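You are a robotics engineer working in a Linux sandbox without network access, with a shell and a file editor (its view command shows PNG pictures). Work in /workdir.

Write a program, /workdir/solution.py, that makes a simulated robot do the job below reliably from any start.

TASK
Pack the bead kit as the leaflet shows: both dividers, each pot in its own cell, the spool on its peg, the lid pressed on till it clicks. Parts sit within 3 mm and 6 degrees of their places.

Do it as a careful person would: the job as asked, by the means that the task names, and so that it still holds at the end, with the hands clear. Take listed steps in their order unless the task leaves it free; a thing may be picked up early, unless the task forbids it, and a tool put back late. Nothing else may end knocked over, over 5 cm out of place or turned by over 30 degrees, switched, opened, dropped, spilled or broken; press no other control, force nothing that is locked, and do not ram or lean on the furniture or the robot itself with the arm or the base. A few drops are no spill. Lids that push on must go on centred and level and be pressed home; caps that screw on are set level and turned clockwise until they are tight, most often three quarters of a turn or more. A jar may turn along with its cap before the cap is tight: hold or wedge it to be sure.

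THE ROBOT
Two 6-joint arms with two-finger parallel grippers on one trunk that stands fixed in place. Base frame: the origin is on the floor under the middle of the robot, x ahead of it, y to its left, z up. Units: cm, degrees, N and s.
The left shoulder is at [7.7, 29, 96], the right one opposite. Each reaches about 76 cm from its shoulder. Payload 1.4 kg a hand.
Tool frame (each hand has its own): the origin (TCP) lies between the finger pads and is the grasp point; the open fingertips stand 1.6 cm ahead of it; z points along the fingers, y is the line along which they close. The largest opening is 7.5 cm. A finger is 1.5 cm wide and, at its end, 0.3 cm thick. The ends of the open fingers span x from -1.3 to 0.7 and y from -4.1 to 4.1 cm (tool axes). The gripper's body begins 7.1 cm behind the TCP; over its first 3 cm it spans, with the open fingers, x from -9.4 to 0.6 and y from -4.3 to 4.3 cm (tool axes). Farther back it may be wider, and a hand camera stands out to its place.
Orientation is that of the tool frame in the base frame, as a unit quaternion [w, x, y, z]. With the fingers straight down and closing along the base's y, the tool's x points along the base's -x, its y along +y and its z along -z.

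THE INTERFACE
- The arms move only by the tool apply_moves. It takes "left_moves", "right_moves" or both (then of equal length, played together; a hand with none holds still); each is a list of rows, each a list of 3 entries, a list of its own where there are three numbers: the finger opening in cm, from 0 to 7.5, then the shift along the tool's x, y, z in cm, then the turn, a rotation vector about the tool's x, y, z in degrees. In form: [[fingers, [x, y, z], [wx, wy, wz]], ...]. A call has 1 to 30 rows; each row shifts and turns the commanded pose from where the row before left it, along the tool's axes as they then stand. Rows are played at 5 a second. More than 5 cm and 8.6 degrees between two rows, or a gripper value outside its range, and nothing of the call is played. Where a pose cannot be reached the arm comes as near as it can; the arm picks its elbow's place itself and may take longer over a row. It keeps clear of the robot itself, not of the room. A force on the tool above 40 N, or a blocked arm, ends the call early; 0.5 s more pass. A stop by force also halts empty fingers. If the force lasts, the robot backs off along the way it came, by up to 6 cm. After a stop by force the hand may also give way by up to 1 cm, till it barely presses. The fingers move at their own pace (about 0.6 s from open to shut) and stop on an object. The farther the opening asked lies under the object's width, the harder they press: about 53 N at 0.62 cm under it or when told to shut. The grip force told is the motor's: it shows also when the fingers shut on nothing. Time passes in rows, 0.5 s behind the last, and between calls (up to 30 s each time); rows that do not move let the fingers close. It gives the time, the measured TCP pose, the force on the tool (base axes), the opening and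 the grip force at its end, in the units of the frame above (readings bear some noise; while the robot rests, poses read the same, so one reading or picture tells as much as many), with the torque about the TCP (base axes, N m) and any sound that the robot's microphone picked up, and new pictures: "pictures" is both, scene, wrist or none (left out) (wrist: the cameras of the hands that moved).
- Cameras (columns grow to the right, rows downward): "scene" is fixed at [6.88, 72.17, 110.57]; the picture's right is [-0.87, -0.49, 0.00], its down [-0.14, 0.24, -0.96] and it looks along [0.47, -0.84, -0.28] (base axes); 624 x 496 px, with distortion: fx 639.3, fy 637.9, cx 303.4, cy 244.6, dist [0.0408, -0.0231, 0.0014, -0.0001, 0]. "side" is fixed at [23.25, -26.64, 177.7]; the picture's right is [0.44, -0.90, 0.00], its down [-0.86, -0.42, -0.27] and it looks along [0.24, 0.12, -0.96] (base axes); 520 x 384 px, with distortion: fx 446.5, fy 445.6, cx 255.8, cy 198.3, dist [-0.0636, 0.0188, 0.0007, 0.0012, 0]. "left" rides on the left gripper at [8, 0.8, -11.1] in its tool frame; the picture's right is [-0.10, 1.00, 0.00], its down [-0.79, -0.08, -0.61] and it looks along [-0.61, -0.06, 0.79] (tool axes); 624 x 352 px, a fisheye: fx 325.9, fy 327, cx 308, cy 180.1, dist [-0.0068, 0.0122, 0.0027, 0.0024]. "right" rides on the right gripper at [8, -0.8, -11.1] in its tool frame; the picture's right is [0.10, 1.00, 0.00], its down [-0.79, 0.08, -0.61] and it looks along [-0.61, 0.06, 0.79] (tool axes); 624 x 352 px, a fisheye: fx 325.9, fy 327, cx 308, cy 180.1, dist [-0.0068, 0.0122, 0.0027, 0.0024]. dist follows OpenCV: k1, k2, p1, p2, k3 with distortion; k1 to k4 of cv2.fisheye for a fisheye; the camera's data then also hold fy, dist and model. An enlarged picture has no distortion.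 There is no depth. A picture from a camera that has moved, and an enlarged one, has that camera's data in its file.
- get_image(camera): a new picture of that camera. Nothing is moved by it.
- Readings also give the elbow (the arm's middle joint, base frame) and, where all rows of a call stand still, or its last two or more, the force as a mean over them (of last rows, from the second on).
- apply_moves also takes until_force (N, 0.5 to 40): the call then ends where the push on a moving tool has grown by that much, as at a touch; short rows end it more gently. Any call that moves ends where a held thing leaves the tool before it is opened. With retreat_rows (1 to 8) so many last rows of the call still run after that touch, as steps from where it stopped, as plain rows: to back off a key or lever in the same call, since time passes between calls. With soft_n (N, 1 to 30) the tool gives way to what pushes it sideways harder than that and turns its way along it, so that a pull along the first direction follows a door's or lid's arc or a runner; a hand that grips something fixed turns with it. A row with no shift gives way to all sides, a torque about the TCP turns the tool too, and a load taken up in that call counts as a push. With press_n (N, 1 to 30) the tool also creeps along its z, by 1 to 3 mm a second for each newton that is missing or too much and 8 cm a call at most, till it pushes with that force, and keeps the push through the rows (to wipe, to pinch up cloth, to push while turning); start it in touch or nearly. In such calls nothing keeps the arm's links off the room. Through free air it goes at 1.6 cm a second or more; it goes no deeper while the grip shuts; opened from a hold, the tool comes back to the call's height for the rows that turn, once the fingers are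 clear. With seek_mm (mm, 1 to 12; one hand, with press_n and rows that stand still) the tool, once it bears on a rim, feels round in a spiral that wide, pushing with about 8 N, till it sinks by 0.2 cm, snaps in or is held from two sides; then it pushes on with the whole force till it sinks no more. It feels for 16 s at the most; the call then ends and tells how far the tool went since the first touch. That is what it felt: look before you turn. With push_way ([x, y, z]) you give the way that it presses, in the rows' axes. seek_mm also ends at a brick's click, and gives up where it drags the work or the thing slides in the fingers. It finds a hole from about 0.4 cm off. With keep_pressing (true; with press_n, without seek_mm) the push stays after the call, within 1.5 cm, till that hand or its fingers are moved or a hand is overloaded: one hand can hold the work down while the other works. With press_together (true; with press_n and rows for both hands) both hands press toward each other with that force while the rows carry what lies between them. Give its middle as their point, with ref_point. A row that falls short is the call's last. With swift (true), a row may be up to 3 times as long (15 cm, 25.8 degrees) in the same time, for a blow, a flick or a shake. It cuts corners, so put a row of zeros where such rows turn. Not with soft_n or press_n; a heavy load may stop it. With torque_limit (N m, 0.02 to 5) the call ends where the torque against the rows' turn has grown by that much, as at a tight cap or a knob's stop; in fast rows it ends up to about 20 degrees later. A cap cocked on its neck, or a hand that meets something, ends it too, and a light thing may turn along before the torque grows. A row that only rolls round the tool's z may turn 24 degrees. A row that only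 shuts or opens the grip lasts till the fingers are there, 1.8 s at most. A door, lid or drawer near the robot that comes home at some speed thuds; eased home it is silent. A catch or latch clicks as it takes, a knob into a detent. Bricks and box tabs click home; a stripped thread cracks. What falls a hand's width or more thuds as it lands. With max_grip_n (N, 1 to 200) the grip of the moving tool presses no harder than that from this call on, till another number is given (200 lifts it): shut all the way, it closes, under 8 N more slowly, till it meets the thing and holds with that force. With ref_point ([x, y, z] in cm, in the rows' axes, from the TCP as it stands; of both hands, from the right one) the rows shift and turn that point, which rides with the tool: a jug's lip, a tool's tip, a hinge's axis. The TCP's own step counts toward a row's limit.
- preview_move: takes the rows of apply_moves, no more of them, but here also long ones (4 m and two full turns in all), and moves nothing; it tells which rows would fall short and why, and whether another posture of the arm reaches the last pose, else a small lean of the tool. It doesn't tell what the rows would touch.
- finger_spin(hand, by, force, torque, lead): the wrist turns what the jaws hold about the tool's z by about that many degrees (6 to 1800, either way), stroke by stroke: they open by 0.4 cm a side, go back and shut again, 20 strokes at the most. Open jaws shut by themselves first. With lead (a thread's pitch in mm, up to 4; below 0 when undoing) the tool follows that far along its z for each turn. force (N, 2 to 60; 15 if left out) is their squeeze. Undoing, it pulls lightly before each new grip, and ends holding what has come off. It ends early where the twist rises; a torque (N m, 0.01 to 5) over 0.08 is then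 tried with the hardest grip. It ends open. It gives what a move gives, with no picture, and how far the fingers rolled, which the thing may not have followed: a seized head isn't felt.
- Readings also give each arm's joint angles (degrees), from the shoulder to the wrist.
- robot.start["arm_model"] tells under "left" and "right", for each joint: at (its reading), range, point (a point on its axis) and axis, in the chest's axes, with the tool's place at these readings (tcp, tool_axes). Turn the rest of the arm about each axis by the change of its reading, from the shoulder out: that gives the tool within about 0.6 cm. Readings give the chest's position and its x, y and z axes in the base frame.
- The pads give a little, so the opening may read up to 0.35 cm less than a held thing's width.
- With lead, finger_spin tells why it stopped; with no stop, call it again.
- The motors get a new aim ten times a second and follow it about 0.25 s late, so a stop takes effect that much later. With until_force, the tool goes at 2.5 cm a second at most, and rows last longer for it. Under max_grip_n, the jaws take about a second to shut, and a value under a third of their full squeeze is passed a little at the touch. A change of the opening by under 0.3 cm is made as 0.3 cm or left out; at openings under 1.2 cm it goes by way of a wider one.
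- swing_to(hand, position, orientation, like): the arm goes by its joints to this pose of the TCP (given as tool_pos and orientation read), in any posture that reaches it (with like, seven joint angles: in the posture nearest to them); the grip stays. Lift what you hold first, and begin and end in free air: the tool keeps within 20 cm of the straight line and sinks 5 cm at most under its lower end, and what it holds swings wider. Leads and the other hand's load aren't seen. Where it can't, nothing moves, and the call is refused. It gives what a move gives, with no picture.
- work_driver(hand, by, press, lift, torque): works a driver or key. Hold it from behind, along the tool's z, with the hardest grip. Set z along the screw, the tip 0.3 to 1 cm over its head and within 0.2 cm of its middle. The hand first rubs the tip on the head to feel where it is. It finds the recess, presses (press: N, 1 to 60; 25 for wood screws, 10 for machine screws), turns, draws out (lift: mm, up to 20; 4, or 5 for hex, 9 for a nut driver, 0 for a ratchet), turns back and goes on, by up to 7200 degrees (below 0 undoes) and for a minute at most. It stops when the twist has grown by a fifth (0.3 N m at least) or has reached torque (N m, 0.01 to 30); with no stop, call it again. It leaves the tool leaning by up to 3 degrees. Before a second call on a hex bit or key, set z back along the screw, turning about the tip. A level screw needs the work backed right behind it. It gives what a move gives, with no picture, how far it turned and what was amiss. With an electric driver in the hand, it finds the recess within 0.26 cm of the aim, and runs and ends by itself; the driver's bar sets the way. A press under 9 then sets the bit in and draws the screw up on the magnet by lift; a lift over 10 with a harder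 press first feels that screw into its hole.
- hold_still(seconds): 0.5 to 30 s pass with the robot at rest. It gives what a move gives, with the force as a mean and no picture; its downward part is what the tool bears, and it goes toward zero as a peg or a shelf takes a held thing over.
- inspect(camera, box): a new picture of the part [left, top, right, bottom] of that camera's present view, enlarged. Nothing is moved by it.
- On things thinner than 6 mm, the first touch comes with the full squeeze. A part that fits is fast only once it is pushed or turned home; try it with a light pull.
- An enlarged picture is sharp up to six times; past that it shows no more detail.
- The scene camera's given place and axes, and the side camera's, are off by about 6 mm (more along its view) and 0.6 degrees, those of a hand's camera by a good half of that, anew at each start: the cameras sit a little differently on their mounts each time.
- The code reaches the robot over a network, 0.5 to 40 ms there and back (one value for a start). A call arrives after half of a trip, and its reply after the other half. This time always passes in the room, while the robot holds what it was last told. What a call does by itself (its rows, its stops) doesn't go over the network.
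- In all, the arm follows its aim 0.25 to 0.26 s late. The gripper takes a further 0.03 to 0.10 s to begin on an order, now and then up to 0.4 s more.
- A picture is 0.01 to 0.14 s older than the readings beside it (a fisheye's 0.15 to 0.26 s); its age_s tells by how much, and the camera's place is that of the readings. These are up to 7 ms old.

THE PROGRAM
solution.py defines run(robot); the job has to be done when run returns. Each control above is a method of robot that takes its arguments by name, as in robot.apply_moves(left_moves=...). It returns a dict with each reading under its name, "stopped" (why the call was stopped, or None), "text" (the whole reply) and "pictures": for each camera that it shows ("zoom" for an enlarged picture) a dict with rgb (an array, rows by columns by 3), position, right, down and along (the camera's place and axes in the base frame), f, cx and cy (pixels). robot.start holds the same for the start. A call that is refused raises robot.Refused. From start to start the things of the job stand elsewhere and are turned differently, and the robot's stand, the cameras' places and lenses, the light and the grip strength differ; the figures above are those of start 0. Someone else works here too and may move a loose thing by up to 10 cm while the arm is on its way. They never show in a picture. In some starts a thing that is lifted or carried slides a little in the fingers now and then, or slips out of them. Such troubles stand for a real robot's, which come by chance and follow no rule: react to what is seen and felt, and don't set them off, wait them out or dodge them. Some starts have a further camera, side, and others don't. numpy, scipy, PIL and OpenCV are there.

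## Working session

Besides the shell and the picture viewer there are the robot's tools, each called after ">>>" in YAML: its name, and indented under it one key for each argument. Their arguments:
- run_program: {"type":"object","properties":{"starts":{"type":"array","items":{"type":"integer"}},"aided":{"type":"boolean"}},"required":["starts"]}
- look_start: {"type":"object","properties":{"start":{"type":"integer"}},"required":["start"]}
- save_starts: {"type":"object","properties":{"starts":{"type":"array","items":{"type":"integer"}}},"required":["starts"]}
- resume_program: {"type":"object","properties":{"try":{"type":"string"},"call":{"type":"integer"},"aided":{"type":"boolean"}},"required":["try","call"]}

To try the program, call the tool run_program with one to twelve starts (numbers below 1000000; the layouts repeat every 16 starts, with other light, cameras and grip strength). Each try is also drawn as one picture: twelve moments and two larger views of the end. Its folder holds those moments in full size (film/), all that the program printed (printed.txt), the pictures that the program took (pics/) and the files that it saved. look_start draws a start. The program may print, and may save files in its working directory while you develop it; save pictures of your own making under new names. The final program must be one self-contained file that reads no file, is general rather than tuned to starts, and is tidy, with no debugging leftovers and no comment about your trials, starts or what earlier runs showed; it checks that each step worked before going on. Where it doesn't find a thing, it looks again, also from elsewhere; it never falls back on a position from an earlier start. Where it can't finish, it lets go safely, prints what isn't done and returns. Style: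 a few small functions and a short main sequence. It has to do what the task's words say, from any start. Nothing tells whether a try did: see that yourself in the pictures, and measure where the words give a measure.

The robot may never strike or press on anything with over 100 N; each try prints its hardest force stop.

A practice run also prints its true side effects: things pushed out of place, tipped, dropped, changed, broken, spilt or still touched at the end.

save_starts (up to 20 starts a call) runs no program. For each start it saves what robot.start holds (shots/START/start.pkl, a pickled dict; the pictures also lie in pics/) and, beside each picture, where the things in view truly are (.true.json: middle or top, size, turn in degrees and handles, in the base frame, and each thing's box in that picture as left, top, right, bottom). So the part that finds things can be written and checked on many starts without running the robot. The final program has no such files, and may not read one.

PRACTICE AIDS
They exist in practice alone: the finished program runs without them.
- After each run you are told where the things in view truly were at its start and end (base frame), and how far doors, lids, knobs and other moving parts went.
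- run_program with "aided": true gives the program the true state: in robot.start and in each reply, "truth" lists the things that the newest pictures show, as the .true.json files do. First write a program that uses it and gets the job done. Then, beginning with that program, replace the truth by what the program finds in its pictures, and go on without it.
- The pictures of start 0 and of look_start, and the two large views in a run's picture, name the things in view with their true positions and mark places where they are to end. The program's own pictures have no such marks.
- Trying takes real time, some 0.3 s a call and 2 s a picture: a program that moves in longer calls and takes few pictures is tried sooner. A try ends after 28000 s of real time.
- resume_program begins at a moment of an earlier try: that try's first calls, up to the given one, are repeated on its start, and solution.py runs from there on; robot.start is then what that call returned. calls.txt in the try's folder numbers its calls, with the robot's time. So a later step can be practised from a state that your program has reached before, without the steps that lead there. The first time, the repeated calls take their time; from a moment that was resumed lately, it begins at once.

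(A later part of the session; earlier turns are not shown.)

```bash
cd /workdir && cat src/c_arm.py src/d_hand.py
```

```text
# ---------------------------------------------------------------- the arms

JOINTS = [0, 1, 3, 4, 5, 6]
SHOULDER, ELBOW, WRIST = 1, 2, slice(3, 6)
BREAKAWAY = np.array([0.6, 1.1, 1.0, 0.8, 0.7, 0.7])
DRAG = np.array([0.3, 0.95, 0.5, 0.55, 0.6, 0.45])
STIFFNESS = np.array([140, 140, 140, 35, 17.5, 17.5])  # N cm for a degree
SHAKE = [2, -1.7, 1.4, -1.2, 1, -0.85, 0.7, -0.55, 0.4, -0.25, 0]


class Arm:
    """Moves one arm by its joints. Poses are true poses: the joint readings plus their offsets."""

    def __init__(self, robot, side):
        model, chest = robot.start['arm_model'][side], robot.start['chest position']
        self.robot, self.side = robot, side
        self.at, self.axes = np.array(model['at'])[JOINTS], np.array(model['axis'])[JOINTS]
        self.axes /= norm(self.axes, axis=1, keepdims=True)
        self.pivots = np.array(model['point'])[JOINTS] + chest
        self.low, self.high = (np.array(model['range'])[JOINTS] + [3, -3]).T
        self.low[ELBOW] = 24
        self.rest = pose(*np.add(model['tcp'], chest))
        self.rest[:3, :3] = cv2.Rodrigues(cv2.Rodrigues(np.array(model['tool_axes']).T)[0])[0]
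        self.base = self.pivots[0, :2]
        self.offset, self.sag, self.opening = np.zeros(6), np.zeros(6), 7.5
        self.read(robot.start)
        self.aim = self.q.copy()

    def chain(self, q, tip=np.eye(4)):
        """The pose of the tool, or of a tip on it, at these joint angles, and its shift and turn for a degree of each."""
        T, axes, pivots = np.eye(4), [], []
        for axis, pivot, angle in zip(self.axes, self.pivots, q - self.at):
            axes.append(T[:3, :3] @ axis)
            pivots.append(place(T, pivot))
            turn = pose(0, 0, 0, *axis * angle)
            turn[:3, 3] = pivot - turn[:3, :3] @ pivot
            T = T @ turn
        T = T @ self.rest @ tip
        return T, np.vstack([np.radians(np.cross(axes, T[:3, 3] - pivots)).T, np.transpose(axes)])

    def pose_at(self, q):
        return self.chain(q + self.offset)[0]

    @property
    def pose(self):
        return self.pose_at(self.q)

    def bearing(self, point):
        return np.degrees(np.arctan2(point[1] - self.base[1], point[0] - self.base[0]))

    def solve(self, goal, q=None):
        """The joint readings that come nearest to a pose, and how far they stay from it."""
        if q is None:
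            q = np.array([self.axes[0, 2] * self.bearing(goal[:3, 3]), 40, 80, 50, 90, 0])
        weight = np.array([1, 1, 1, 0.35, 0.35, 0.35])
        for _ in range(14):
            T, slope = self.chain(q + self.offset)
            miss, slope = weight * gap(T, goal), weight[:, None] * slope
            if norm(miss) < 0.005:
                break
            step = np.linalg.solve(slope.T @ slope + 1e-4 * np.eye(6), slope.T @ miss)
            q = np.clip(q + step * min(1, 30 / abs(step).max()), self.low, self.high)
        return q, norm(miss)

    def reaches(self, *goals):
        return all(self.solve(goal)[1] < 0.05 for goal in goals)

    def read(self, reply):
        """Takes in a reply; the tool's pose sharpens the rounded joint readings."""
        q = np.array(reply[self.side + '_joint angles'])[JOINTS]
        w, *v = reply[self.side + '_orientation']
        read = pose(*reply[self.side + '_tool_pos'], *np.multiply(v, 2 * np.degrees(np.arctan2(norm(v), w)) / norm(v)))
        T, slope = self.chain(q)
        sure = np.array([100, 100, 100, 25, 25, 25])
        self.q = q + np.linalg.lstsq(np.vstack([slope * sure[:, None], 30 * np.eye(6)]),
                                     np.r_[gap(T, read) * sure, np.zeros(6)], rcond=None)[0]
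        self.width, self.reply = reply[self.side + '_gripper_width'], reply

    def step(self, q):
        return six(inv(self.chain(self.aim)[0]) @ self.chain(q)[0]).reshape(2, 3)

    def play(self, aims):
        """Sends the motors through these joint angles, a row for each. A joint left alone keeps its old reading."""
        old, alone, rows = self.q, np.all(np.equal(aims, self.aim), axis=0), []
        for aim in aims:
            for q in np.linspace(self.aim, aim, int(max(norm(self.step(aim), axis=1) / [4.5, 8])) + 2)[1:]:
                rows.append([self.opening, *self.step(q).tolist()])
                self.aim = q
        for first in range(0, len(rows), 30):
            self.read(self.robot.apply_moves(**{self.side + '_moves': rows[first:first + 30]}, pictures='none'))
            if self.reply['stopped']:
                self.aim = self.q.copy()
                raise Trouble(self.reply['stopped'])
        self.q = np.where(alone & (abs(self.q - old) < 0.3), old, self.q)

    def line(self, goal, pace=2.5):
        """The aims that take the tool straight to a pose, starting and ending gently."""
        start, end = self.aim - self.sag, self.solve(goal)[0]
        a, b = self.pose_at(start)[:3, 3], self.pose_at(end)[:3, 3]
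        count = int(max(norm(b - a) / pace, abs(end - start).sum() / 9, abs(end - start).max() / 4.5)) + 2
        aims = []
        for share in np.cumsum(np.r_[0.5, np.ones(count - 2), 0.5]) / (count - 1):
            q = start + share * (end - start)
            T = self.pose_at(q)
            T[:3, 3] = a + share * (b - a)
            straight, miss = self.solve(T, q)
            aims.append((straight if miss < 0.05 else q) + self.sag)
        return aims

    def move(self, goal, pace=2.5):
        aims = self.line(goal, pace)
        self.play(aims + aims[-1:])

    def glide(self, goal, pace=0.6):
        """A short straight move in which each joint is led by as much as its friction holds it back."""
        self.aim, sent = self.q + self.sag, self.aim
        aims = self.line(goal, pace)
        lead, self.aim = DRAG * np.clip((aims[-1] - self.aim) / 0.4, -1, 1), sent
        self.play([aim + lead for aim in aims + aims[-1:]])

    def settle(self, goal, pace=1.5):
        """Goes to a pose and ends with a dying shake, which frees the joints from their friction."""
        aims = self.line(goal, pace)
        self.play(aims + [aims[-1] + size * BREAKAWAY * [1, 1, -1, 1, 1, 1] for size in SHAKE])
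        self.sag += 0.6 * (self.aim - self.q - self.sag)

    def raised(self, goal, height):
        """The pose from which the shoulder alone lowers the tool by height to a pose."""
        q = self.solve(goal)[0]
        q[SHOULDER] += height / self.chain(q + self.offset)[1][2, SHOULDER]
        return self.pose_at(q)

    def sink(self, depth):
        """Lowers the tool by the shoulder alone, while friction locks the other joints. Gives how far it sank."""
        before, slope = self.chain(self.q + self.offset)
        turn, aims = max(0.55, -depth / slope[2, SHOULDER]), np.tile(self.aim, (6, 1))
        aims[:, SHOULDER] = (self.q + self.sag + DRAG)[SHOULDER] + turn * np.array([0.25, 0.5, 0.75, 1, 1, 1])
        self.play(list(aims))
        return before[2, 3] - self.pose[2, 3]

    def push(self, force):
        """Bears straight down with this force, by leading each joint as far as it gives under the load."""
        lead = -force * np.degrees(self.chain(self.q + self.offset)[1][2]) / STIFFNESS
        goal = self.q + self.sag + lead
        self.play([*np.linspace(self.aim, goal, 6)[1:], goal, goal])

    def relax(self):
        self.play([self.q + self.sag])

    def grip(self, opening):
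        self.opening = opening
        self.play([self.aim] * 2)

    def wrist_miss(self, goal, tip):
        """The turns of the wrist joints after which the shoulder alone would take the tip to a place and heading."""
        q, joints, parts = self.q.copy(), [1, 3, 4, 5], [0, 1, 2, 5]
        for _ in range(3):
            T, slope = self.chain(q + self.offset, tip)
            q[joints] += np.linalg.solve(slope[parts][:, joints], gap(T, goal)[parts])
        return (q - self.q)[WRIST]

    def tap_wrist(self, turns, within):
        """Turns the wrist joints by small angles, in taps that just overcome their friction."""
        goal, strength, rest = self.q[WRIST] + turns, np.full(3, 0.75), self.q + self.sag
        for _ in range(12):
            before, rest, tap = self.q[WRIST], rest.copy(), np.zeros(6)
            need = (goal - before) * (abs(goal - before) > within)
            if not need.any():
                return
            rest[WRIST] = np.where(need, goal + self.sag[WRIST], rest[WRIST])
            tap[WRIST] = np.sign(need) * strength + 0.8 * need
            self.play([rest + tap, rest, rest])
            share = (self.q[WRIST] - before) / np.where(need, need, np.inf)
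            strength += (need != 0) * (0.2 * (share < 0.3) - 0.15 * (share > 1.5))


def gap(T, goal):
    """Shift and turn, in base axes, from one pose to another."""
    return np.r_[goal[:3, 3] - T[:3, 3], six(goal @ inv(T))[3:]]


# ---------------------------------------------------------------- the hands

FINGERTIP = np.array([0.62, 0.17, 1.6])
PAD = pose(z=-1.05)
CARRY = TABLE + 13


class Hand(Arm):
    """An arm with its camera and what it holds."""

    def __init__(self, robot, side):
        super().__init__(robot, side)
        self.lens = robot.start['pictures'][side]
        camera = pose(*self.lens['position'])
        camera[:3, :3] = np.transpose([self.lens[axis] for axis in ('right', 'down', 'along')])
        self.mount = inv(self.pose) @ camera
        self.gains = white_balance(self.lens['rgb'])
        self.inward = -np.sign(self.base[1])
        self.held = self.hold = None  # the thing in the fingers and its pose in the tool frame

    @property
    def load(self):
        """The pose of the thing in the fingers."""
        return self.pose @ self.hold

    def look(self, points=None):
        """The camera's whole view, or an enlarged one of these points."""
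        camera = self.pose @ self.mount
        if points is None:
            return View(self.robot.get_image(camera=self.side)['pictures'][self.side], camera, self.gains)
        pixels, size = project(self.lens, place(inv(camera), points)), np.array(self.lens['rgb'].shape[1::-1])
        box = np.r_[np.clip(pixels.min(axis=0) - 6, 0, size - 40), np.clip(pixels.max(axis=0) + 6, 40, size)]
        reply = self.robot.inspect(camera=self.side, box=box.astype(int).tolist())
        return View(reply['pictures']['zoom'], camera, self.gains)

    def perch(self, radius, inward, height, pitch=0):
        """A pose in polar terms about the arm's own base."""
        angle = inward * self.inward
        return pose(*self.base, rz=angle) @ tool(radius, 0, TABLE + height, 0, pitch)

    def park(self, radius=24, height=28):
        """Opens, and goes out of the other hand's way to where the camera watches the middle of the table."""
        x, y, z = self.perch(radius, 0, height)[:3, 3]
        goal, self.opening = tool(x, y, z, np.degrees(np.arctan2(-y, 42 - x)), 35), 7.5
        if norm(gap(self.pose, goal) / [3, 3, 3, 15, 15, 15]) > 1 or self.width < 7:
            self.travel(goal)

    def above(self, goal):
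        """A pose at carrying height over a goal, nearer to the base if need be; None if there is none."""
        for back in (0, 2, 4):
            T = goal.copy()
            T[:3, 3] += place(pose(rz=self.bearing(T[:3, 3])), [-back, 0, max(0, CARRY - T[2, 3])])
            if self.reaches(T):
                return T

    def travel(self, goal):
        """Goes up, across and down to a pose."""
        away = gap(self.pose, goal)
        if norm(away[:2]) > 3 or norm(away[3:]) > 12:
            for T in (self.pose, goal):
                over = self.above(T)
                if T[2, 3] < CARRY - 1.5 and over is not None:
                    self.move(over)
        self.move(goal)

    def touch_down(self):
        """Sinks until something stops the hand."""
        for _ in range(5):
            if self.sink(0.8) < 0.3:
                return

    def let_go(self):
        """Opens the fingers a little and lifts them clear."""
        self.relax()
        self.held = None
        self.grip(min(7.5, self.width + 1))
        self.glide(lifted(self.pose, 2))
        self.move(lifted(self.pose, 3.5))

    def effort(self, T, opening, obstacles):
        """How awkward a pose is with the fingers this far apart; inf if the hand can't take it."""
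        if abs(wrap(yaw_of(T) + 180 - self.bearing(T[:3, 3]))) > 112:
            return np.inf
        q, miss = self.solve(T)
        fingers = place(T, [[x, side * (opening / 2 + 0.35), z] for side in (-1, 1)
                            for x, z in ((-0.7, 1.6), (0, 1.6), (0.7, 1.6), (-1.3, 0.5), (0, 0.5), (0.7, 0.5))])
        camera = (T @ self.mount)[None, :3, 3]
        room = min([min(distance(fingers, other).min(), distance(camera, other)[0] - 2.5) for other in obstacles] + [2])
        if miss > 0.05 or room < 0.15 or camera[0, 2] < TABLE + 3.6:
            return np.inf
        return (max(0, 68 - q[ELBOW]) / 12) ** 2 + max(0, q[3] - 74) / 4 + (q[5] / 75) ** 2 + 1.5 / room - 0.75

    def find_fingertips(self):
        """Corrects the camera's place on the hand by where it sees the two open fingertips."""
        self.grip(7.5)
        tips = (FINGERTIP + [0, self.width / 2, 0]) * [[1, -1, 1], [1, 1, 1]]
        view = self.look(place(self.pose, tips * [1, 1.3, 1]))
        dark, seen = np.uint8(view.colours == 0), []
        scale = view.lens['f'] / 14.5
        for pixel in view.pixels(place(self.pose, tips)):
            left, top = np.maximum(pixel - 1.4 * scale, 0).astype(int)
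            window = dark[top:int(pixel[1] + 1.4 * scale), left:int(pixel[0] + 1.4 * scale)]
            parts = cv2.connectedComponents(cv2.morphologyEx(window, cv2.MORPH_OPEN, np.ones((3, 3))))[1]
            rows, columns = np.nonzero(parts == np.bincount(parts[-1], minlength=2)[1:].argmax() + 1)
            if len(rows) == 0 or rows.min() == 0:
                return False
            seen.append([left + columns[rows < rows.min() + 0.15 * scale].mean(), top + rows.min()])
        fit = least_squares(lambda shift: (project(view.lens, place(inv(pose(*shift) @ self.mount), tips)) - seen).ravel(),
                            np.zeros(3))
        if norm(fit.x) > 1.5 or norm(fit.fun) > 0.15 * scale:
            return False
        self.mount = pose(*fit.x) @ self.mount
        return True


def flat(T, height):
    """The pose set upright at this height."""
    return pose(T[0, 3], T[1, 3], height, rz=yaw_of(T))


def lifted(T, height):
    return pose(z=height) @ T


def around(thing, T, margin):
    length, width, height = thing.size
    return place(T, prism(length + 2 * margin, width + 2 * margin, 0, height, width / 2 + margin if thing.round else 0.01))


def distance(points, thing):
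    """How far points are from the thing's box."""
    x, y, z = abs(place(inv(thing.pose), points) - [0, 0, thing.size[2] / 2]).T
    length, width, height = np.divide(thing.size, 2)
    beyond = [np.hypot(x, y) - length, z - height] if thing.round else [x - length, y - width, z - height]
    return norm(np.maximum(beyond, 0), axis=0)
```

```bash
cd /workdir && cat src/e_bench.py
```

```text
# ---------------------------------------------------------------- knowing where things are

class Bench:
    """The two hands and what is known of the things on the table."""

    def __init__(self, robot):
        self.hands = [Hand(robot, 'left'), Hand(robot, 'right')]
        self.case, self.dividers, self.pots, self.spool, self.lid = make_kit()
        self.rack = Thing('rack', (16, 10, 1.2), [], [], [])
        self.packed = []
        self.table, self.front, self.surveys = TABLE, None, 0
        self.sightings = []  # for each place of the case: (hand, joint readings, its pose seen from the tool)

    @property
    def loose(self):
        """The things that are still to be packed, in the leaflet's order."""
        return [thing for thing in (*self.dividers, *self.pots, self.spool, self.lid) if thing not in self.packed]

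    def other(self, hand):
        return self.hands[hand is self.hands[0]]

    def use(self, hand):
        self.other(hand).park()
        return hand

    def obstacles(self, thing):
        for other in self.packed:
            other.pose = self.case.pose @ other.seat
        return [other for other in (*self.loose, *self.packed, self.case, self.rack) if other is not thing]

    def overview(self, hand):
        """Views of the table from above, from other places each time."""
        self.use(hand).opening, views, vary = 0, [], (self.surveys + 1) % 3 - 1
        for radius, inward, height, pitch in ((34, 40, 30, 5), (36, 5, 32, 25), (24, -10, 28, 0)):
            hand.travel(hand.perch(radius + 2 * vary, inward - 8 * vary, height, pitch))
            views.append(hand.look())
        return views

    def find(self, views, thing, *where, **options):
        T, score = search(views, thing, *where, **options)
        note('find', thing.name, six(T), score)
        if score < 0.2:
            raise Trouble(f'the {thing.name} is not to be seen')
        thing.pose = T

    def survey(self):
        """Finds the case, the loose things and the table's front edge."""
        views = [view for hand in self.hands for view in self.overview(hand)]
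        self.surveys += 1
        case, (long, short) = self.case, self.dividers
        self.find(views, case, case.pose[:3, 3], 20, yaw_of(case.pose) + np.arange(-87, 90, 3))
        for thing in self.loose[::-1]:
            if thing is long:
                self.find(views, long, short.pose[:3, 3], (7, 1.5), yaw_of(short.pose) + np.arange(-6, 7, 3))
            elif thing.round:
                self.find(views, thing, (50, -4, self.table), (28, 44))
                thing.foot = FLOOR * (distance(place(thing.pose, [[0, 0, 1]]), case)[0] == 0)
            else:
                self.find(views, thing, (50, 8, self.table + thing.foot), (28, 42), taken=case.pose[:2, 3])
        if self.rack.pose is None:
            xs = np.arange(15, 50, 0.5)
            self.front = xs[np.argmax(np.median(evidence(views, WOOD, xs, np.arange(-25, 25), self.table), axis=0) > 0)]
            self.rack.pose = pose(*(long.pose + short.pose)[:2, 3] / 2, self.table, rz=yaw_of(short.pose))
            note('front', self.front)

    def calibrate(self):
        """Works out each arm's joint offsets from how its camera sees the case in several postures."""
        case, sightings = self.case, []
        for hand in self.hands:
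            self.use(hand).opening = 0
            for turn, height, pitch in ((0, 28, 5), (55, 22, -5), (-55, 21, 20)):
                hand.travel(viewpoint(hand, case.pose[:3, 3], turn, height, pitch))
                guess = search([hand.look()], case, case.pose[:3, 3], 12, yaw_of(case.pose) + np.arange(-15, 16, 3))[0]
                view = hand.look(around(case, guess, 2))
                seen, support = max((refine([view], case, guess @ pose(rz=half), (2, 2, 3, 6, 6, 8), 2) for half in (0, 180)),
                                    key=lambda fit: fit[1])
                note('calibrate', hand.side, six(seen), support)
                if support > 0.7:
                    sightings.append((hand, hand.q, inv(hand.pose) @ seen))
                    worst = self.solve_offsets([*self.sightings, sightings])
        if len(sightings) < 5 or worst > 8:
            raise Trouble('the views of the case disagree')
        self.sightings.append(sightings)

    def solve_offsets(self, places):
        """Fits the joint offsets, the table's height and the case's places to the sightings. Gives the worst miss."""
        def misses(x):
            for k, hand in enumerate(self.hands):
                hand.offset = x[6 * k:6 * k + 6]
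            found = [x[:12] / 2.5, x[12:13] / 0.7]
            for sightings, (dx, dy, turn) in zip(places, x[13:].reshape(-1, 3)):
                seen = [hand.pose_at(q) @ T for hand, q, T in sightings]
                self.case.pose = flat(seen[0], TABLE + x[12]) @ pose(dx, dy, rz=turn)
                found += [gap(T, self.case.pose) / [0.12, 0.12, 0.12, 0.3, 0.3, 0.2] for T in seen]
            return np.concatenate(found)

        start = np.r_[self.hands[0].offset, self.hands[1].offset, self.table - TABLE, np.zeros(3 * len(places))]
        x = least_squares(misses, start, loss='soft_l1', f_scale=2, max_nfev=15).x
        self.table = TABLE + x[12]
        if len(places[-1]) >= 5: note('offsets', x[:13], 'rms', np.sqrt(np.mean(misses(x)[13:] ** 2)), 'max', abs(misses(x)).max())
        return abs(misses(x)).max()

    def sight(self, hand, thing, span):
        """Measures a thing within span of its last place; True if it is there."""
        view = hand.look(around(thing, thing.pose, span) if span < 5 else None)
        yaws = yaw_of(thing.pose) + np.arange(-3 * span, 3 * span + 1, 1.5)
        guess, score = search([view], thing, (*thing.pose[:2, 3], self.table + thing.foot), span, yaws)
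        if thing.round:
            guess = guess @ pose(rz=yaw_of(thing.pose))
        if thing in self.dividers:
            seen, support = refine([view], thing, guess, (2, 2, 0.05, 0.1, 0.1, 8), 0.5, guess[2, 3] + 2.2)
        else:
            seen, support = refine([view], thing, guess, (2, 2, 0.2, 0.3, 0.3, 8))
        note('sight', thing.name, six(seen), 'moved', gap(thing.pose, seen)[:3], 'score', score, 'support', support)
        if score + support > 0.85:
            thing.pose = seen
        return score + support > 0.85

    def watch(self, eye, points):
        """An enlarged view of the case and these points. A hand with a load says where the case is; an idle one
        has its camera placed to agree."""
        case, guess = self.case, flat(self.case.pose, self.table)
        view = eye.look(np.vstack([around(case, guess, 0.8 if eye.held else 1.5), points]))
        slack = (1, 1, 0.15, 0.3, 0.3, 4) if eye.held else (1.5, 1.5, 1, 0.5, 0.5, 1)
        seen, support = refine([view], case, guess, slack, 1.2)
        if support < 0.55:
            guess = search([view], case, guess[:3, 3], 3, yaw_of(guess) + np.arange(-9, 10, 3))[0]
            seen, support = max((seen, support), refine([view], case, guess, slack, 1.2), key=lambda fit: fit[1])
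        note('  case', eye.side, gap(case.pose, seen), 'support', support)
        if support < 0.4:
            raise Trouble('the case is not where it was')
        if eye.held:
            case.pose = seen
        view.camera = case.pose @ inv(seen) @ view.camera
        return view

    def observe(self, hand):
        """Measures the case, and the thing that is held over it, from two sides. Gives the thing's pose in the case."""
        thing, other = hand.held, self.other(hand)
        points = around(thing, hand.load, 0.8)
        views = [self.watch(eye, points) for eye in (hand, other)]
        slack = (0.5, 0.5, 0.3, 0.3, 0.3, 0.01) if thing.round else (0.5, 0.05, 0.3, 0.03, 4, 0.15)
        seen, support = refine(views, thing, hand.load, slack, 0.7, self.case.pose[2, 3] + 2.5)
        note('SEEN', thing.name, offness(inv(self.case.pose) @ seen, thing), 'change', six(inv(hand.load) @ seen), 'support', support)
        if support < 0.3:
            raise Trouble(f'the {thing.name} is not where it was held')
        hand.hold = inv(hand.pose) @ seen
        return inv(self.case.pose) @ seen

    def check(self):
        """Looks at the pots and the spool in the case; one that is off its place counts as loose again."""
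        for hand in self.hands:
            hand.park()
        views = [self.watch(eye, around(self.case, lifted(self.case.pose, 2), 0)) for eye in self.hands]
        for thing in [thing for thing in self.packed if thing.round]:
            seat = self.case.pose @ thing.seat
            thing.pose, support = refine(views, thing, seat, (0.5, 0.5, 0.05, 0.1, 0.1, 0.01), 0.7, seat[2, 3] + 2.1)
            note('CHECK', thing.name, six(inv(seat) @ thing.pose), support)
            if norm(gap(seat, thing.pose)[:3]) > 0.24 or support < 0.35:
                self.packed.remove(thing)
                thing.foot = FLOOR


def viewpoint(hand, target, turn, height, pitch):
    """A pose from which the hand's camera sees a point from about this side, height and slant."""
    for share in (1, 0.6, 0.3, 0):
        for slant in range(pitch, 45, 5):
            away = height / np.cos(np.radians(25 + slant))
            T = (pose(*target) @ tool(0, 0, 0, hand.bearing(target) + share * turn, slant)
                 @ pose(0.42 * away - 8, 0, 11.1 - 0.91 * away))
            if hand.effort(T, 0, []) < 4:
                return T
    raise Trouble('the case is out of reach')
```

```bash
cd /workdir && cat src/f_move.py src/g_job.py dev/debug.py dev/l1.py dev/rs.py build.sh
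```

```text
# ---------------------------------------------------------------- moving things

def stretch(bench, point):
    """How far the two arms have to stretch to work at a point."""
    left, right = (norm(hand.base - point) for hand in bench.hands)
    return (max(0, left - 43) / 3) ** 2 + (max(0, right - 45) / 5) ** 2


def in_the_way(bench, thing, T):
    """What keeps a thing from standing at a pose; the rack stands for the table's edge too."""
    length, width, _ = thing.size
    covered = place(T, [[x, y, 1] for x in np.linspace(-length, length, 9) / 2 for y in np.linspace(-width, width, 5) / 2])
    if covered[:, 0].min() < bench.front + 2:
        return [bench.rack]
    return [other for other in bench.obstacles(thing) if other not in bench.packed and distance(covered, other).min() < 2.5]


def table_points(bench):
    return [np.array([x, y]) for x in np.arange(bench.front + 4, 56) for y in np.arange(-36, 30)]


def free_spots(bench, thing, cost=None):
    """Free places on the table for a thing, the cheapest for each of its headings, as (cost, pose) pairs."""
    cost = cost or (lambda point: norm(point - bench.case.pose[:2, 3]) / 10 + stretch(bench, point))
    points, spots = sorted(table_points(bench), key=cost), []
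    for yaw in [0] if thing.round else range(0, 180, 30):
        for point in points:
            T = pose(*point, bench.table, rz=yaw)
            if not in_the_way(bench, thing, T):
                spots += [(cost(point), turned) for turned in thing.turned(T)]
                break
    return spots


def spread(thing, width):
    """How far the fingers open to take a thing; in the case there is little room."""
    return min(7.5, width + (1.2 if thing.foot == FLOOR else 3))


def plan(bench, thing, targets, pitches, least=np.inf):
    """The easiest way to take a thing to one of the targets, which are (cost, pose) pairs.

    Gives the hand, the thing's pose now, the target, its pose in the hand and the width held; or None.
    """
    obstacles = [other for other in bench.obstacles(thing) if other in bench.loose or thing.size[2] > RIM]
    best = None
    for pitch in pitches:
        for hand in bench.hands:
            for x, y, z, yaw, width in thing.grips:
                grasp, cost, ends = tool(x, y, z, yaw, pitch) @ PAD, pitch / 10 + (width > 6), []
                for options, opening in (([(0, T) for T in thing.turned(thing.pose)], spread(thing, width)), (targets, width + 0.8)):
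                    if cost < least:
                        effort, T = min(((extra + hand.effort(T @ grasp, opening, obstacles), T) for extra, T in options),
                                        key=lambda option: option[0])
                        cost, ends = cost + effort, ends + [T]
                if cost < least:
                    best, least = (hand, *ends, inv(grasp), width), cost
    note('plan', thing.name, least, best and (best[0].side, six(best[2])[[0, 1, 5]], 'pitch', round(np.degrees(np.arccos(min(1, -best[3][2, 2]))))))
    return best


def pick_up(bench, thing, way):
    """Takes a thing in the planned way; False if it was not there."""
    hand, thing.pose, _, hold, width = way
    bench.use(hand).opening = spread(thing, width)
    expected = thing.pose
    hand.travel(expected @ inv(hold) @ pose(z=-5))
    if not bench.sight(hand, thing, 2.5):
        bench.sight(hand, thing, 12) or bench.survey()
        return False
    if norm(gap(expected, thing.pose)[:2]) > 2:
        return False
    grasp = thing.pose @ inv(hold)
    hand.settle(grasp @ pose(z=-2.7))
    for _ in range(3):
        hand.glide(grasp)
        if norm(gap(hand.pose, grasp)[:3]) < 0.35:
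            break
    along, _, depth = (inv(hand.pose) @ grasp)[:3, 3]
    hand.grip(0)
    note('gripped', hand.width, six(inv(hand.pose) @ grasp), 'q', hand.q)
    if not max(0.1, width - 0.6) < hand.width < width + 0.6:
        hand.grip(spread(thing, width))
        hand.move(grasp @ pose(z=-5))
        return False
    hand.held, hand.hold = thing, pose(along, 0, depth) @ hold
    hand.glide(lifted(hand.pose, 1.5))
    hand.move(lifted(hand.pose, 2.5))
    return True


def set_down(bench, hand, target):
    thing, goal = hand.held, target @ inv(hand.hold)
    hand.travel(lifted(goal, 2.5))
    hand.glide(hand.raised(goal, 1))
    hand.touch_down()
    note('set down', gap(hand.pose, goal))
    thing.pose, thing.foot = flat(hand.load, bench.table), 0
    hand.let_go()


def shift(bench, thing, targets):
    """Takes a thing to one of the targets on the table."""
    for _ in range(5):
        way = plan(bench, thing, targets, range(0, 61, 10))
        if way is None:
            break
        if pick_up(bench, thing, way):
            return set_down(bench, way[0], way[2])
    raise Trouble(f'the {thing.name} could not be picked up')


def fetch(bench, thing):
    """Picks a thing up for packing, by way of the table if it stands far off. Gives the hand and the thing's seat."""
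    least = np.inf if thing in bench.dividers else 8
    for _ in range(6):
        way = plan(bench, thing, [(0, T) for T in thing.turned(bench.case.pose @ thing.seat)], (0, 10, 20), least)
        if way is None and least == np.inf:
            break
        if way is None:
            shift(bench, thing, free_spots(bench, thing))
            least = np.inf
        elif pick_up(bench, thing, way):
            return way[0], inv(bench.case.pose) @ way[2]
    raise Trouble(f'the {thing.name} could not be picked up')


def turn_case(bench, divider):
    """Stands the case within easy reach, with this divider's slots in line with the left arm."""
    case, hand, spots = bench.case, bench.hands[0], []
    slots = case.pose @ divider.seat
    if abs(wrap(yaw_of(slots) - hand.bearing(slots[:2, 3]), 180)) < 4 and stretch(bench, slots[:2, 3]) < 6:
        return
    for point in table_points(bench):
        if stretch(bench, point) < 12:
            for half in (0, 180):
                T = flat(pose(*point, rz=hand.bearing(point) + half) @ inv(divider.seat), bench.table)
                things = in_the_way(bench, case, T)
                if all(thing.round for thing in things):
                    spots.append((stretch(bench, point) + 2 * len(things), T, things))
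    if not spots:
        raise Trouble('there is no room for the case')
    _, T, things = min(spots, key=lambda spot: spot[0])
    note('case to', six(T), 'cost', _, [thing.name for thing in things])
    for thing in things:
        shift(bench, thing, free_spots(bench, thing, lambda point: max(0, 17 - norm(point - T[:2, 3]))
                                       + norm(point - bench.hands[1].base - [34, 0]) / 20))
    shift(bench, case, [(0, T)])


# ---------------------------------------------------------------- the steps

def hover(bench, hand, target):
    """Holds the load at a pose in the case, and corrects that by what the cameras see."""
    hand.travel(lifted(bench.case.pose @ target @ inv(hand.hold), 1.5))
    hand.settle(bench.case.pose @ target @ inv(hand.hold))
    bench.observe(hand)
    hand.settle(bench.case.pose @ target @ inv(hand.hold))


def lower(bench, hand, target, lead, height, within, beyond):
    """Aims a leading point of the load at a pose in the case from about this height, and sinks it there and beyond.

    Gives the load's pose in the case.
    """
    for attempt in range(8):
        goal, tip = bench.case.pose @ target @ lead, hand.hold @ lead
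        miss, away = abs(hand.wrist_miss(goal, tip)), gap(hand.pose @ tip, goal)
        note('AIM', hand.wrist_miss(goal, tip), 'away', away, 'q', hand.q)
        if miss.max() > 1.3 or not 0.15 < -away[2] < height + 0.4 or norm(away[3:5]) > 1.5 + 1.4 * height:
            hand.glide(hand.raised(goal @ inv(tip), height))
        elif attempt and (miss < within).all():
            break
        hand.tap_wrist(np.clip(hand.wrist_miss(goal, tip), -1.5, 1.5), 0.7 * np.array(within))
        bench.observe(hand)
    hand.sink(beyond - away[2])
    return bench.observe(hand)


def ends(thing, seat, T):
    """How far the two ends of a thing at a pose are from their places."""
    points = np.multiply([[-0.5, 0, 0], [0.5, 0, 0]], thing.size)
    return place(inv(seat) @ T, points) - points


def slot_in(bench, hand, seat):
    """Leads the held divider into its slots, near corner first, and pushes it home; True if it went in."""
    thing = hand.held
    lead = pose(-thing.size[0] / 2)
    gate = seat @ lead @ pose(0.2, 0, RIM - FLOOR + 0.1, ry=-2.5) @ inv(lead)
    hover(bench, hand, lifted(gate, 1.2))
    off = ends(thing, seat, lower(bench, hand, gate, lead, 0.7, (0.25, 0.16, 0.3), 1.2))
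    for _ in range(3):
        note('ENDS', off.ravel())
        if off[:, 2].max() > 1.95 and abs(off[:, 1]).max() < 0.25:
            hand.sink(0.7)
            off = ends(thing, seat, bench.observe(hand))
    if off[:, 2].max() > 1.95 or abs(off[:, 1]).max() > 0.2:
        return False
    for height in (1.2, -0.3, -0.6):
        hand.glide(lifted(bench.case.pose @ seat @ inv(hand.hold), height))
        off = ends(thing, seat, bench.observe(hand))
        note('DOWN', off.ravel(), hand.reply[hand.side + '_contact_force'])
        if abs(off).max() < 0.17:
            return True
    return False


def set_in(bench, hand, seat):
    """Stands the held pot or spool on its place; True if it is there."""
    thing, lead = hand.held, np.eye(4)
    hover(bench, hand, lifted(seat, 5))
    seen = lower(bench, hand, lifted(seat, RIM - FLOOR - 0.1), lead, 0.8, (0.2, 0.2, 3) if thing is bench.spool else (0.3, 0.4, 3), 0.8)
    if seen[2, 3] > 2.55:
        hand.sink(0.7)
        if bench.observe(hand)[2, 3] > 2.55:
            return False
    for _ in range(4):
        if thing is bench.spool:
            hand.glide(lifted(bench.case.pose @ seat @ inv(hand.hold), -0.3))
            seen = bench.observe(hand)
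        else:
            seen = lower(bench, hand, seat, lead, 0.65, (0.2, 0.25, 3), 0.1)
        if norm(gap(seen, seat)[:2]) < (0.25 if thing is bench.spool else 0.14) and seen[2, 3] < FLOOR + 0.2:
            return True
    return False


def pack(bench, thing):
    """Takes a thing to its place in the case, and lets go only once it sits there."""
    if thing in bench.dividers:
        turn_case(bench, thing)
        if len(bench.sightings) < 2:
            bench.calibrate()
    if thing is bench.lid:
        return close_lid(bench, thing)
    hand, seat = fetch(bench, thing)
    step = set_in if thing.round else slot_in
    if not any(step(bench, hand, seat) for _ in range(5)):
        raise Trouble(f'the {thing.name} does not go in')
    hand.let_go()
    bench.packed.append(thing)
    if thing.round:
        bench.check()


def close_lid(bench, thing):
    hand, seat = fetch(bench, thing)
    put_on(bench, hand, seat)


def put_on(bench, hand, seat):
    raise SystemExit


def get_ready(bench):
    """Finds the case, learns the cameras' places and the arms' errors, and finds the rest."""
    for hand in bench.hands:
        hand.park()
    found = [search(bench.overview(hand), bench.case, (50, 0, TABLE), (28, 40)) for hand in bench.hands]
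    bench.case.pose, score = max(found, key=lambda pair: pair[1])
    note('case', six(bench.case.pose), score)
    for hand in bench.hands:
        for inward in (20, 35, 5):
            bench.use(hand).travel(hand.perch(42, inward, 18))
            hand.gains = white_balance(hand.look().lens['rgb'])
            if hand.find_fingertips():
                break
        note('tips', inward, six(hand.mount))
    bench.calibrate()
    bench.survey()


def work(bench):
    while bench.loose:
        pack(bench, bench.loose[0])


def run(robot):
    bench = Bench(robot)
    get_ready(bench)
    work(bench)


# ================================================================ DEBUG
import pickle, os, traceback
np.set_printoptions(precision=2, suppress=True, linewidth=220, floatmode='fixed', sign=' ')
_D = dict(plays=[], fits=[], views=[], calls=[], t=0, truth={}, out=None, snaps={})
_NAMES = {'purple bead case': 'case', 'pink bead pot': 'pink pot', 'yellow bead pot': 'yellow pot', 'blue bead pot': 'blue pot', 'orange bead pot': 'orange pot', 'elastic cord spool': 'spool', 'clear case lid': 'lid', 'long divider': 'long divider', 'short divider': 'short divider'}


def note(*a):
    if _D['out']:
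        print('%4.0f c%d v%d' % (_D['t'], len(_D['calls']), len(_D['views']) - 1), *['%.2f' % x if isinstance(x, (float, np.floating)) else x for x in a], file=_D['out'], flush=True)


class _Spy:
    def __init__(s, robot):
        s.r = robot; s.start = robot.start; s.Refused = robot.Refused

    def __getattr__(s, name):
        def call(**k):
            r = getattr(s.r, name)(**k)
            _D['t'] = r.get('time', _D['t'])
            for t in r.get('truth') or []:
                if t['name'] in _NAMES: _D['truth'][_NAMES[t['name']]] = t
            _D['calls'].append((name, k, {a: b for a, b in r.items() if a != 'pictures'}))
            if name == 'apply_moves':
                extra = [l for l in r['text'].split('\n') if not l.startswith(('time', 'left_', 'right_', 'chest', 'truth', 'stops so far')) and 'joints allow' not in l]
                if r['stopped'] or extra: note('!!', str(r['stopped'])[:110], str(extra)[:200])
            return r
        return call


_View_init, _refine, _run = View.__init__, refine, run


def _view(self, picture, camera, gains):
    _View_init(self, picture, camera, gains)
    self.number = len(_D['views'])
    p = dict(picture); p['rgb'] = cv2.imencode('.png', picture['rgb'])[1]
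    _D['views'].append(dict(pic=p, camera=camera, gains=gains, truth=dict(_D['truth']), t=_D['t'], call=len(_D['calls'])))


def refine(views, thing, guess, *a, **k):
    r = _refine(views, thing, guess, *a, **k)
    for view in views:
        _D['fits'].append(dict(view=view.number, views=[v.number for v in views], camera=view.camera, name=thing.name, guess=guess, args=a, kw=k, T=r[0], support=r[1]))
    return r


_play = Arm.play


def _played(self, aims, **k):
    q, aim = self.q, self.aim
    try:
        _play(self, aims, **k)
    finally:
        _D['plays'].append(dict(side=self.side, q0=q, aim0=aim, aims=np.array(aims), q=self.q, sag=self.sag.copy(), offset=self.offset.copy(), call=len(_D['calls']), by=traceback.extract_stack()[-2].name))


def offness(T, thing):
    return min((six(inv(S) @ T) for S in ([thing.seat] if thing.round else thing.turned(thing.seat))), key=lambda v: abs(v[5]))


def _things(bench):
    return {t.name: t for t in (bench.case, *bench.dividers, *bench.pots, bench.spool, bench.lid, bench.rack)}


def _snap(bench, label, *args):
    hands = [{k: v.name if isinstance(v, Thing) else v for k, v in h.__dict__.items() if k not in ('robot', 'lens', 'reply')} for h in bench.hands]
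    for h, d in zip(bench.hands, hands):
        d['lens'] = {k: v for k, v in h.lens.items() if k != 'rgb'}; d['shape'] = h.lens['rgb'].shape
    state = dict(hands=hands, things={n: (t.pose, t.foot) for n, t in _things(bench).items()}, packed=[t.name for t in bench.packed],
                 rest={k: v for k, v in bench.__dict__.items() if k in ('table', 'front', 'surveys')},
                 sightings=[[(h.side, q, T) for h, q, T in s] for s in bench.sightings], args=[a.side if isinstance(a, Hand) else a.name if isinstance(a, Thing) else a for a in args])
    _D['snaps'][len(_D['calls'])] = (label, pickle.dumps(state))
    note('SNAP', label)


def _restore(robot, blob):
    state, bench = pickle.loads(blob), Bench.__new__(Bench)
    bench.case, bench.dividers, bench.pots, bench.spool, bench.lid = make_kit()
    bench.rack = Thing('rack', (16, 10, 1.2), [], [], [])
    things, bench.hands = _things(bench), []
    for d in state['hands']:
        h = Hand.__new__(Hand); h.__dict__.update(d); h.robot = robot; h.lens['rgb'] = np.zeros(d['shape'], np.uint8); h.held = things.get(h.held); h.reply = robot.start
        bench.hands.append(h)
    sides = {h.side: h for h in bench.hands}
    for n, (T, foot) in state['things'].items(): things[n].pose, things[n].foot = T, foot
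    bench.packed = [things[n] for n in state['packed']]; bench.__dict__.update(state['rest'])
    bench.sightings = [[(sides[s], q, T) for s, q, T in l] for l in state['sightings']]
    return bench, [{**sides, **things}.get(a, a) if isinstance(a, str) else a for a in state['args']]


def _snapped(name):
    f = globals().get(name)
    def g(bench, *args):
        _snap(bench, name + ' ' + ' '.join(a.name for a in args if isinstance(a, Thing)), *args)
        return f(bench, *args)
    if f: globals()[name] = g


for _n in ('pack', 'set_in', 'slot_in', 'put_on'): _snapped(_n)


def run(robot):
    View.__init__, Arm.play = _view, _played
    _D['out'] = open('out.txt', 'w')
    try:
        _run(_Spy(robot))
    except SystemExit:
        pass
    except Exception:
        note(traceback.format_exc()); print(traceback.format_exc()[-300:])
    finally:
        note('end'); _D['out'] = None
        pickle.dump(_D, open('log.pkl', 'wb'))

def see_lid(bench, hand):
    lid, other, views = hand.held, bench.other(hand), []
    for post in sorted([(24, 28), (46, 20)], key=lambda post: abs(post[0] - norm(other.pose[:2, 3] - other.base))):
        other.park(*post)
        views.append(bench.watch(other, around(lid, hand.load, 0.8)))
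    seen, support = refine(views, lid, hand.load, (1, 1, 1, 1, 1, 2), 1.0)
    rel = inv(bench.case.pose) @ seen
    t = _D['truth']; c, l = t['case'], t['lid']
    true = inv(pose(*c['centre'][:2], c['centre'][2] - 1.5, rz=c['yaw'])) @ pose(*l['centre'][:2], l['centre'][2] - 2.7, rz=l['yaw'])
    note('LID', offness(rel, lid), 'true', offness(true, lid)[[0, 1, 2, 5]], l.get('tilt'), 'change', six(inv(hand.load) @ seen), support)
    bench.case.pose = hand.load @ inv(rel)
    return rel


def put_on(bench, hand, seat):
    lid = hand.held
    hand.travel(lifted(bench.case.pose @ seat @ inv(hand.hold), 6))
    seen, support = refine([hand.look(around(lid, hand.load, 0.8))], lid, hand.load, (0.5, 0.3, 0.2, 1, 1, 2), 0.6)
    note('hold', six(inv(hand.load) @ seen), support)
    hand.hold = inv(hand.pose) @ seen
    bench.observe = lambda hand: see_lid(bench, hand)
    hover(bench, hand, lifted(seat, 3.4))
    lower(bench, hand, lifted(seat, 0.9), np.eye(4), 0.7, (0.2, 0.2, 0.25), 0.6)
    for force in (5, 10, 15, 20, 25, 30):
        hand.push(force)
        note('PUSH', force, offness(inv(bench.case.pose) @ hand.load, lid), hand.reply[hand.side + '_contact_force'])
        if force in (10, 20, 30):
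            bench.observe(hand)
    hand.let_go()
    for h in bench.hands:
        h.park()
        h.look(around(bench.case, lifted(bench.case.pose, 2), 3))
# rs.py run label-substring [body-file]: builds solution.py that resumes from that snapshot
import sys,pickle,glob,base64,os,zlib
D=pickle.load(open(glob.glob(f'/workdir/runs/*{sys.argv[1]}/log.pkl')[-1],'rb'))
call,(label,blob)=[(c,s) for c,s in D['snaps'].items() if sys.argv[2] in s[0] or sys.argv[2]==str(c)][0]
body=open(sys.argv[3]).read() if len(sys.argv)>3 else ''
fn=label.split()[0]
open('/tmp/resume.py','w').write(body+f'''

import base64, zlib
def run(robot):
    bench, args = _restore(robot, zlib.decompress(base64.b64decode({base64.b64encode(zlib.compress(blob))!r})))
    {fn}(bench, *args)
''')
os.system('/workdir/build.sh /tmp/resume.py');print(label,call)
#!/bin/sh
cd /workdir; cat src/*.py $1 dev/debug.py > solution.py; python3 -m py_compile solution.py
```

```bash
cd /workdir && ls runs | tail -8; cat dev/lg.sh; cut -c1-220 runs/*016_start19/out.txt | head -80; ls runs/*016_start19 runs/*016_start19/film
```

```text
014_start19
014_start20
014_start23
015_start17
015_start19
015_start21
015_start38
016_start19
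#!/bin/sh
# lg.sh run [grep -v pattern]
grep -v -E "^ +(File|~|\^)|^    |^Traceback|^$" /workdir/runs/$1/out.txt | sed -E 's/ +/ /g; s/\[ /[/g' | cut -c1-${W:-170}
   0 c0 v-1 SNAP put_on 
 968 c3 v0 hold [-0.16 -0.03  0.09 -0.75  0.76 -0.08] 0.59
 972 c6 v1   case left [-0.27  0.52 -0.68 -0.25  0.73  0.44] support 0.71
 978 c8 v2   case left [ 0.39  1.01  0.22  0.30 -0.37  2.00] support 0.51
 978 c8 v2 LID [-0.18 -0.40  3.40  0.59 -0.43 -0.29] true [-0.16 -0.27  3.50 -0.00] 1 change [-0.26 -0.39 -0.05  0.58 -0.26 -0.18] 0.42
 982 c9 v2 AIM [-1.79  0.13  0.08] away [ 0.14  0.06 -1.97  0.62 -0.30 -0.10] q [45.21 49.82 61.41 51.81 90.28 -4.70]
 987 c14 v3   case left [ 0.46  0.62  0.28  0.21  0.84 -0.39] support 0.67
 992 c16 v4   case left [-0.00  0.14 -0.54  0.27  0.83  0.42] support 0.74
 992 c16 v4 LID [ 0.31  0.23  1.70  0.77 -0.99  0.21] true [ 0.30  0.26  1.80 -0.00] 1 change [ 0.03  0.16  0.07  0.43 -0.02  0.13] 0.34
 992 c16 v4 AIM [-0.09  0.73  0.08] away [-0.04 -0.40 -0.80 -1.24  0.12 -0.23] q [44.96 49.37 65.10 47.02 89.54 -4.80]
 997 c21 v5   case left [-0.04  0.33 -0.43  0.59  0.96  0.53] support 0.72
1003 c23 v6   case left [-1.10 -3.23 -1.35  0.81  0.43  1.31] support 0.58
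1003 c23 v6 LID [ 0.38  0.12  1.85  0.38 -1.73  0.98] true [ 0.36  0.05  1.90 -0.00] 1 change [ 0.01  0.14  0.10  0.38 -0.68  0.86] 0.39
1003 c23 v6 AIM [-0.06  0.68  0.90] away [-0.17 -0.38 -0.95 -1.50  0.90 -1.01] q [45.02 49.36 64.98 47.01 90.30 -4.79]
1009 c29 v7   case left [ 0.27  1.43  0.65  0.92  0.65  0.31] support 0.59
1015 c31 v8   case left [-0.09  0.49 -0.37  1.35  0.78  1.54] support 0.73
1015 c31 v8 LID [ 0.74 -0.22  2.02 -0.04 -1.80 -0.91] true [ 0.70 -0.19  2.10 -1.00] 2 change [-0.02  0.01 -0.17  0.21  0.55 -0.60] 0.37
1015 c31 v8 AIM [ 0.58 -0.49 -0.79] away [-0.65 -0.41 -1.12 -1.29  1.29  0.86] q [44.90 49.32 64.32 47.00 91.11 -3.77]
1018 c35 v9   case left [-0.14  0.49 -0.49  1.11  1.35  0.84] support 0.70
1025 c37 v10   case left [ 0.20  1.56  0.61  0.89  1.65  0.16] support 0.63
1025 c37 v10 LID [ 0.12 -0.13  1.47 -0.04 -0.73 -0.31] true [ 0.13 -0.15  1.60 -1.00] 1 change [-0.06 -0.09 -0.06 -0.04  0.18 -0.32] 0.42
1025 c37 v10 AIM [-0.20 -0.32 -0.24] away [-0.16 -0.01 -0.57 -0.51  0.53  0.29] q [45.07 49.31 65.45 46.79 91.01 -4.49]
1034 c46 v11   case left [-0.70 -2.27 -0.92  0.78  0.81  0.59] support 0.57
1040 c48 v12   case left [-0.19  0.36 -0.54  0.93  1.46  0.52] support 0.69
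1040 c48 v12 LID [ 0.56  0.01  1.84  0.16 -1.83  0.55] true [ 0.49 -0.11  1.80 -0.00] 2 change [ 0.27  0.19  0.24 -0.02 -0.69  0.58] 0.38
1040 c48 v12 AIM [ 0.32  0.36  0.53] away [-0.37 -0.44 -0.93 -1.43  1.14 -0.59] q [44.92 49.17 65.41 46.60 90.67 -4.88]
1044 c52 v13   case left [-0.12  0.73 -0.31  1.42  0.94  1.11] support 0.70
1049 c54 v14   case left [-0.89 -2.46 -0.98  0.93  0.24  0.79] support 0.53
1049 c54 v14 LID [ 0.31 -0.11  1.85 -0.13 -1.94  0.60] true [ 0.34 -0.24  1.90 -1.00] 1 change [-0.11 -0.11 -0.04 -0.05 -0.42  0.73] 0.39
1049 c54 v14 AIM [-0.13  0.01  0.66] away [-0.29 -0.17 -0.95 -1.29  1.43 -0.65] q [44.99 49.15 65.33 46.97 91.07 -4.19]
1056 c61 v15   case left [-0.93 -2.71 -1.04  1.11  0.06  1.36] support 0.56
1062 c63 v16   case left [-0.05  0.57 -0.36  1.67  0.65  1.82] support 0.69
1062 c63 v16 LID [ 0.32 -0.02  1.89  0.14 -1.85 -0.43] true [ 0.27 -0.16  1.90 -2.00] 1 change [-0.01  0.11 -0.00  0.11  0.14 -0.14] 0.37
1062 c63 v16 AIM [-0.14 -0.01 -0.39] away [-0.23 -0.24 -0.99 -1.43  1.21  0.38] q [44.88 49.12 65.29 46.97 91.07 -3.39]
1066 c67 v17   case left [-0.13  0.65 -0.35  1.68  0.79  1.66] support 0.72
1072 c69 v18   case left [-0.30  1.38  0.46  1.42  1.50  1.11] support 0.64
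1072 c69 v18 LID [ 0.25 -0.19  1.72  0.02 -1.39 -0.68] true [ 0.27 -0.16  1.90 -1.00] 1 change [-0.08 -0.13 -0.14 -0.18  0.53 -0.63] 0.44
1075 c72 v19   case left [ 0.08  0.71  0.22  1.10  1.08  0.25] support 0.50
1081 c74 v20   case left [-0.14  0.40 -0.52  1.11  1.07  1.07] support 0.71
1081 c74 v20 LID [-0.09 -0.14  0.77  0.15 -0.20 -0.74] true [-0.01 -0.14  0.90 -1.00] 0 change [ 0.08 -0.02  0.08  0.02 -0.11 -0.10] 0.39
1083 c75 v20 PUSH 5 [-0.03 -0.04  0.70  0.55 -0.29 -0.74] [2.6, 2.7, 3.6]
1085 c76 v20 PUSH 10 [-0.06  0.14  0.50  0.98 -0.25 -0.68] [-2.8, -3.5, 5.5]
1085 c77 v21   case left [-0.03  0.45 -0.45  1.21  0.97  0.93] support 0.72
1091 c79 v22   case left [-0.14 -0.01  0.49  1.47  1.13  0.16] support 0.17
1091 c79 v22 Traceback (most recent call last):
  File "solution.py", line 1197, in run
    _run(_Spy(robot))
    ~~~~^^^^^^^^^^^^^
  File "solution.py", line 1087, in run
    put_on(bench, *args)
    ~~~~~~^^^^^^^^^^^^^^
  File "solution.py", line 1186, in g
    return f(bench, *args)
  File "solution.py", line 1077, in put_on
    bench.observe(hand)
    ~~~~~~~~~~~~~^^^^^^
  File "solution.py", line 1070, in <lambda>
    bench.observe = lambda hand: see_lid(bench, hand)
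                                 ~~~~~~~^^^^^^^^^^^^^
  File "solution.py", line 1054, in see_lid
    views.append(bench.watch(other, around(lid, hand.load, 0.8)))
                 ~~~~~~~~~~~^^^^^^^^^^^^^^^^^^^^^^^^^^^^^^^^^^^^
  File "solution.py", line 722, in watch
    raise Trouble('the case is not where it was')
<run_path>.Trouble: the case is not where it was

1091 c79 v22 end
runs/016_start19:
calls.txt
film
film.png
log.pkl
out.txt
pics
printed.txt
solution.py

runs/016_start19/film:
00_0s.png
01_38s.png
02_81s.png
03_124s.png
04_183s.png
05_261s.png
06_365s.png
07_511s.png
08_708s.png
09_830s.png
10_972s.png
11_1091s.png
```

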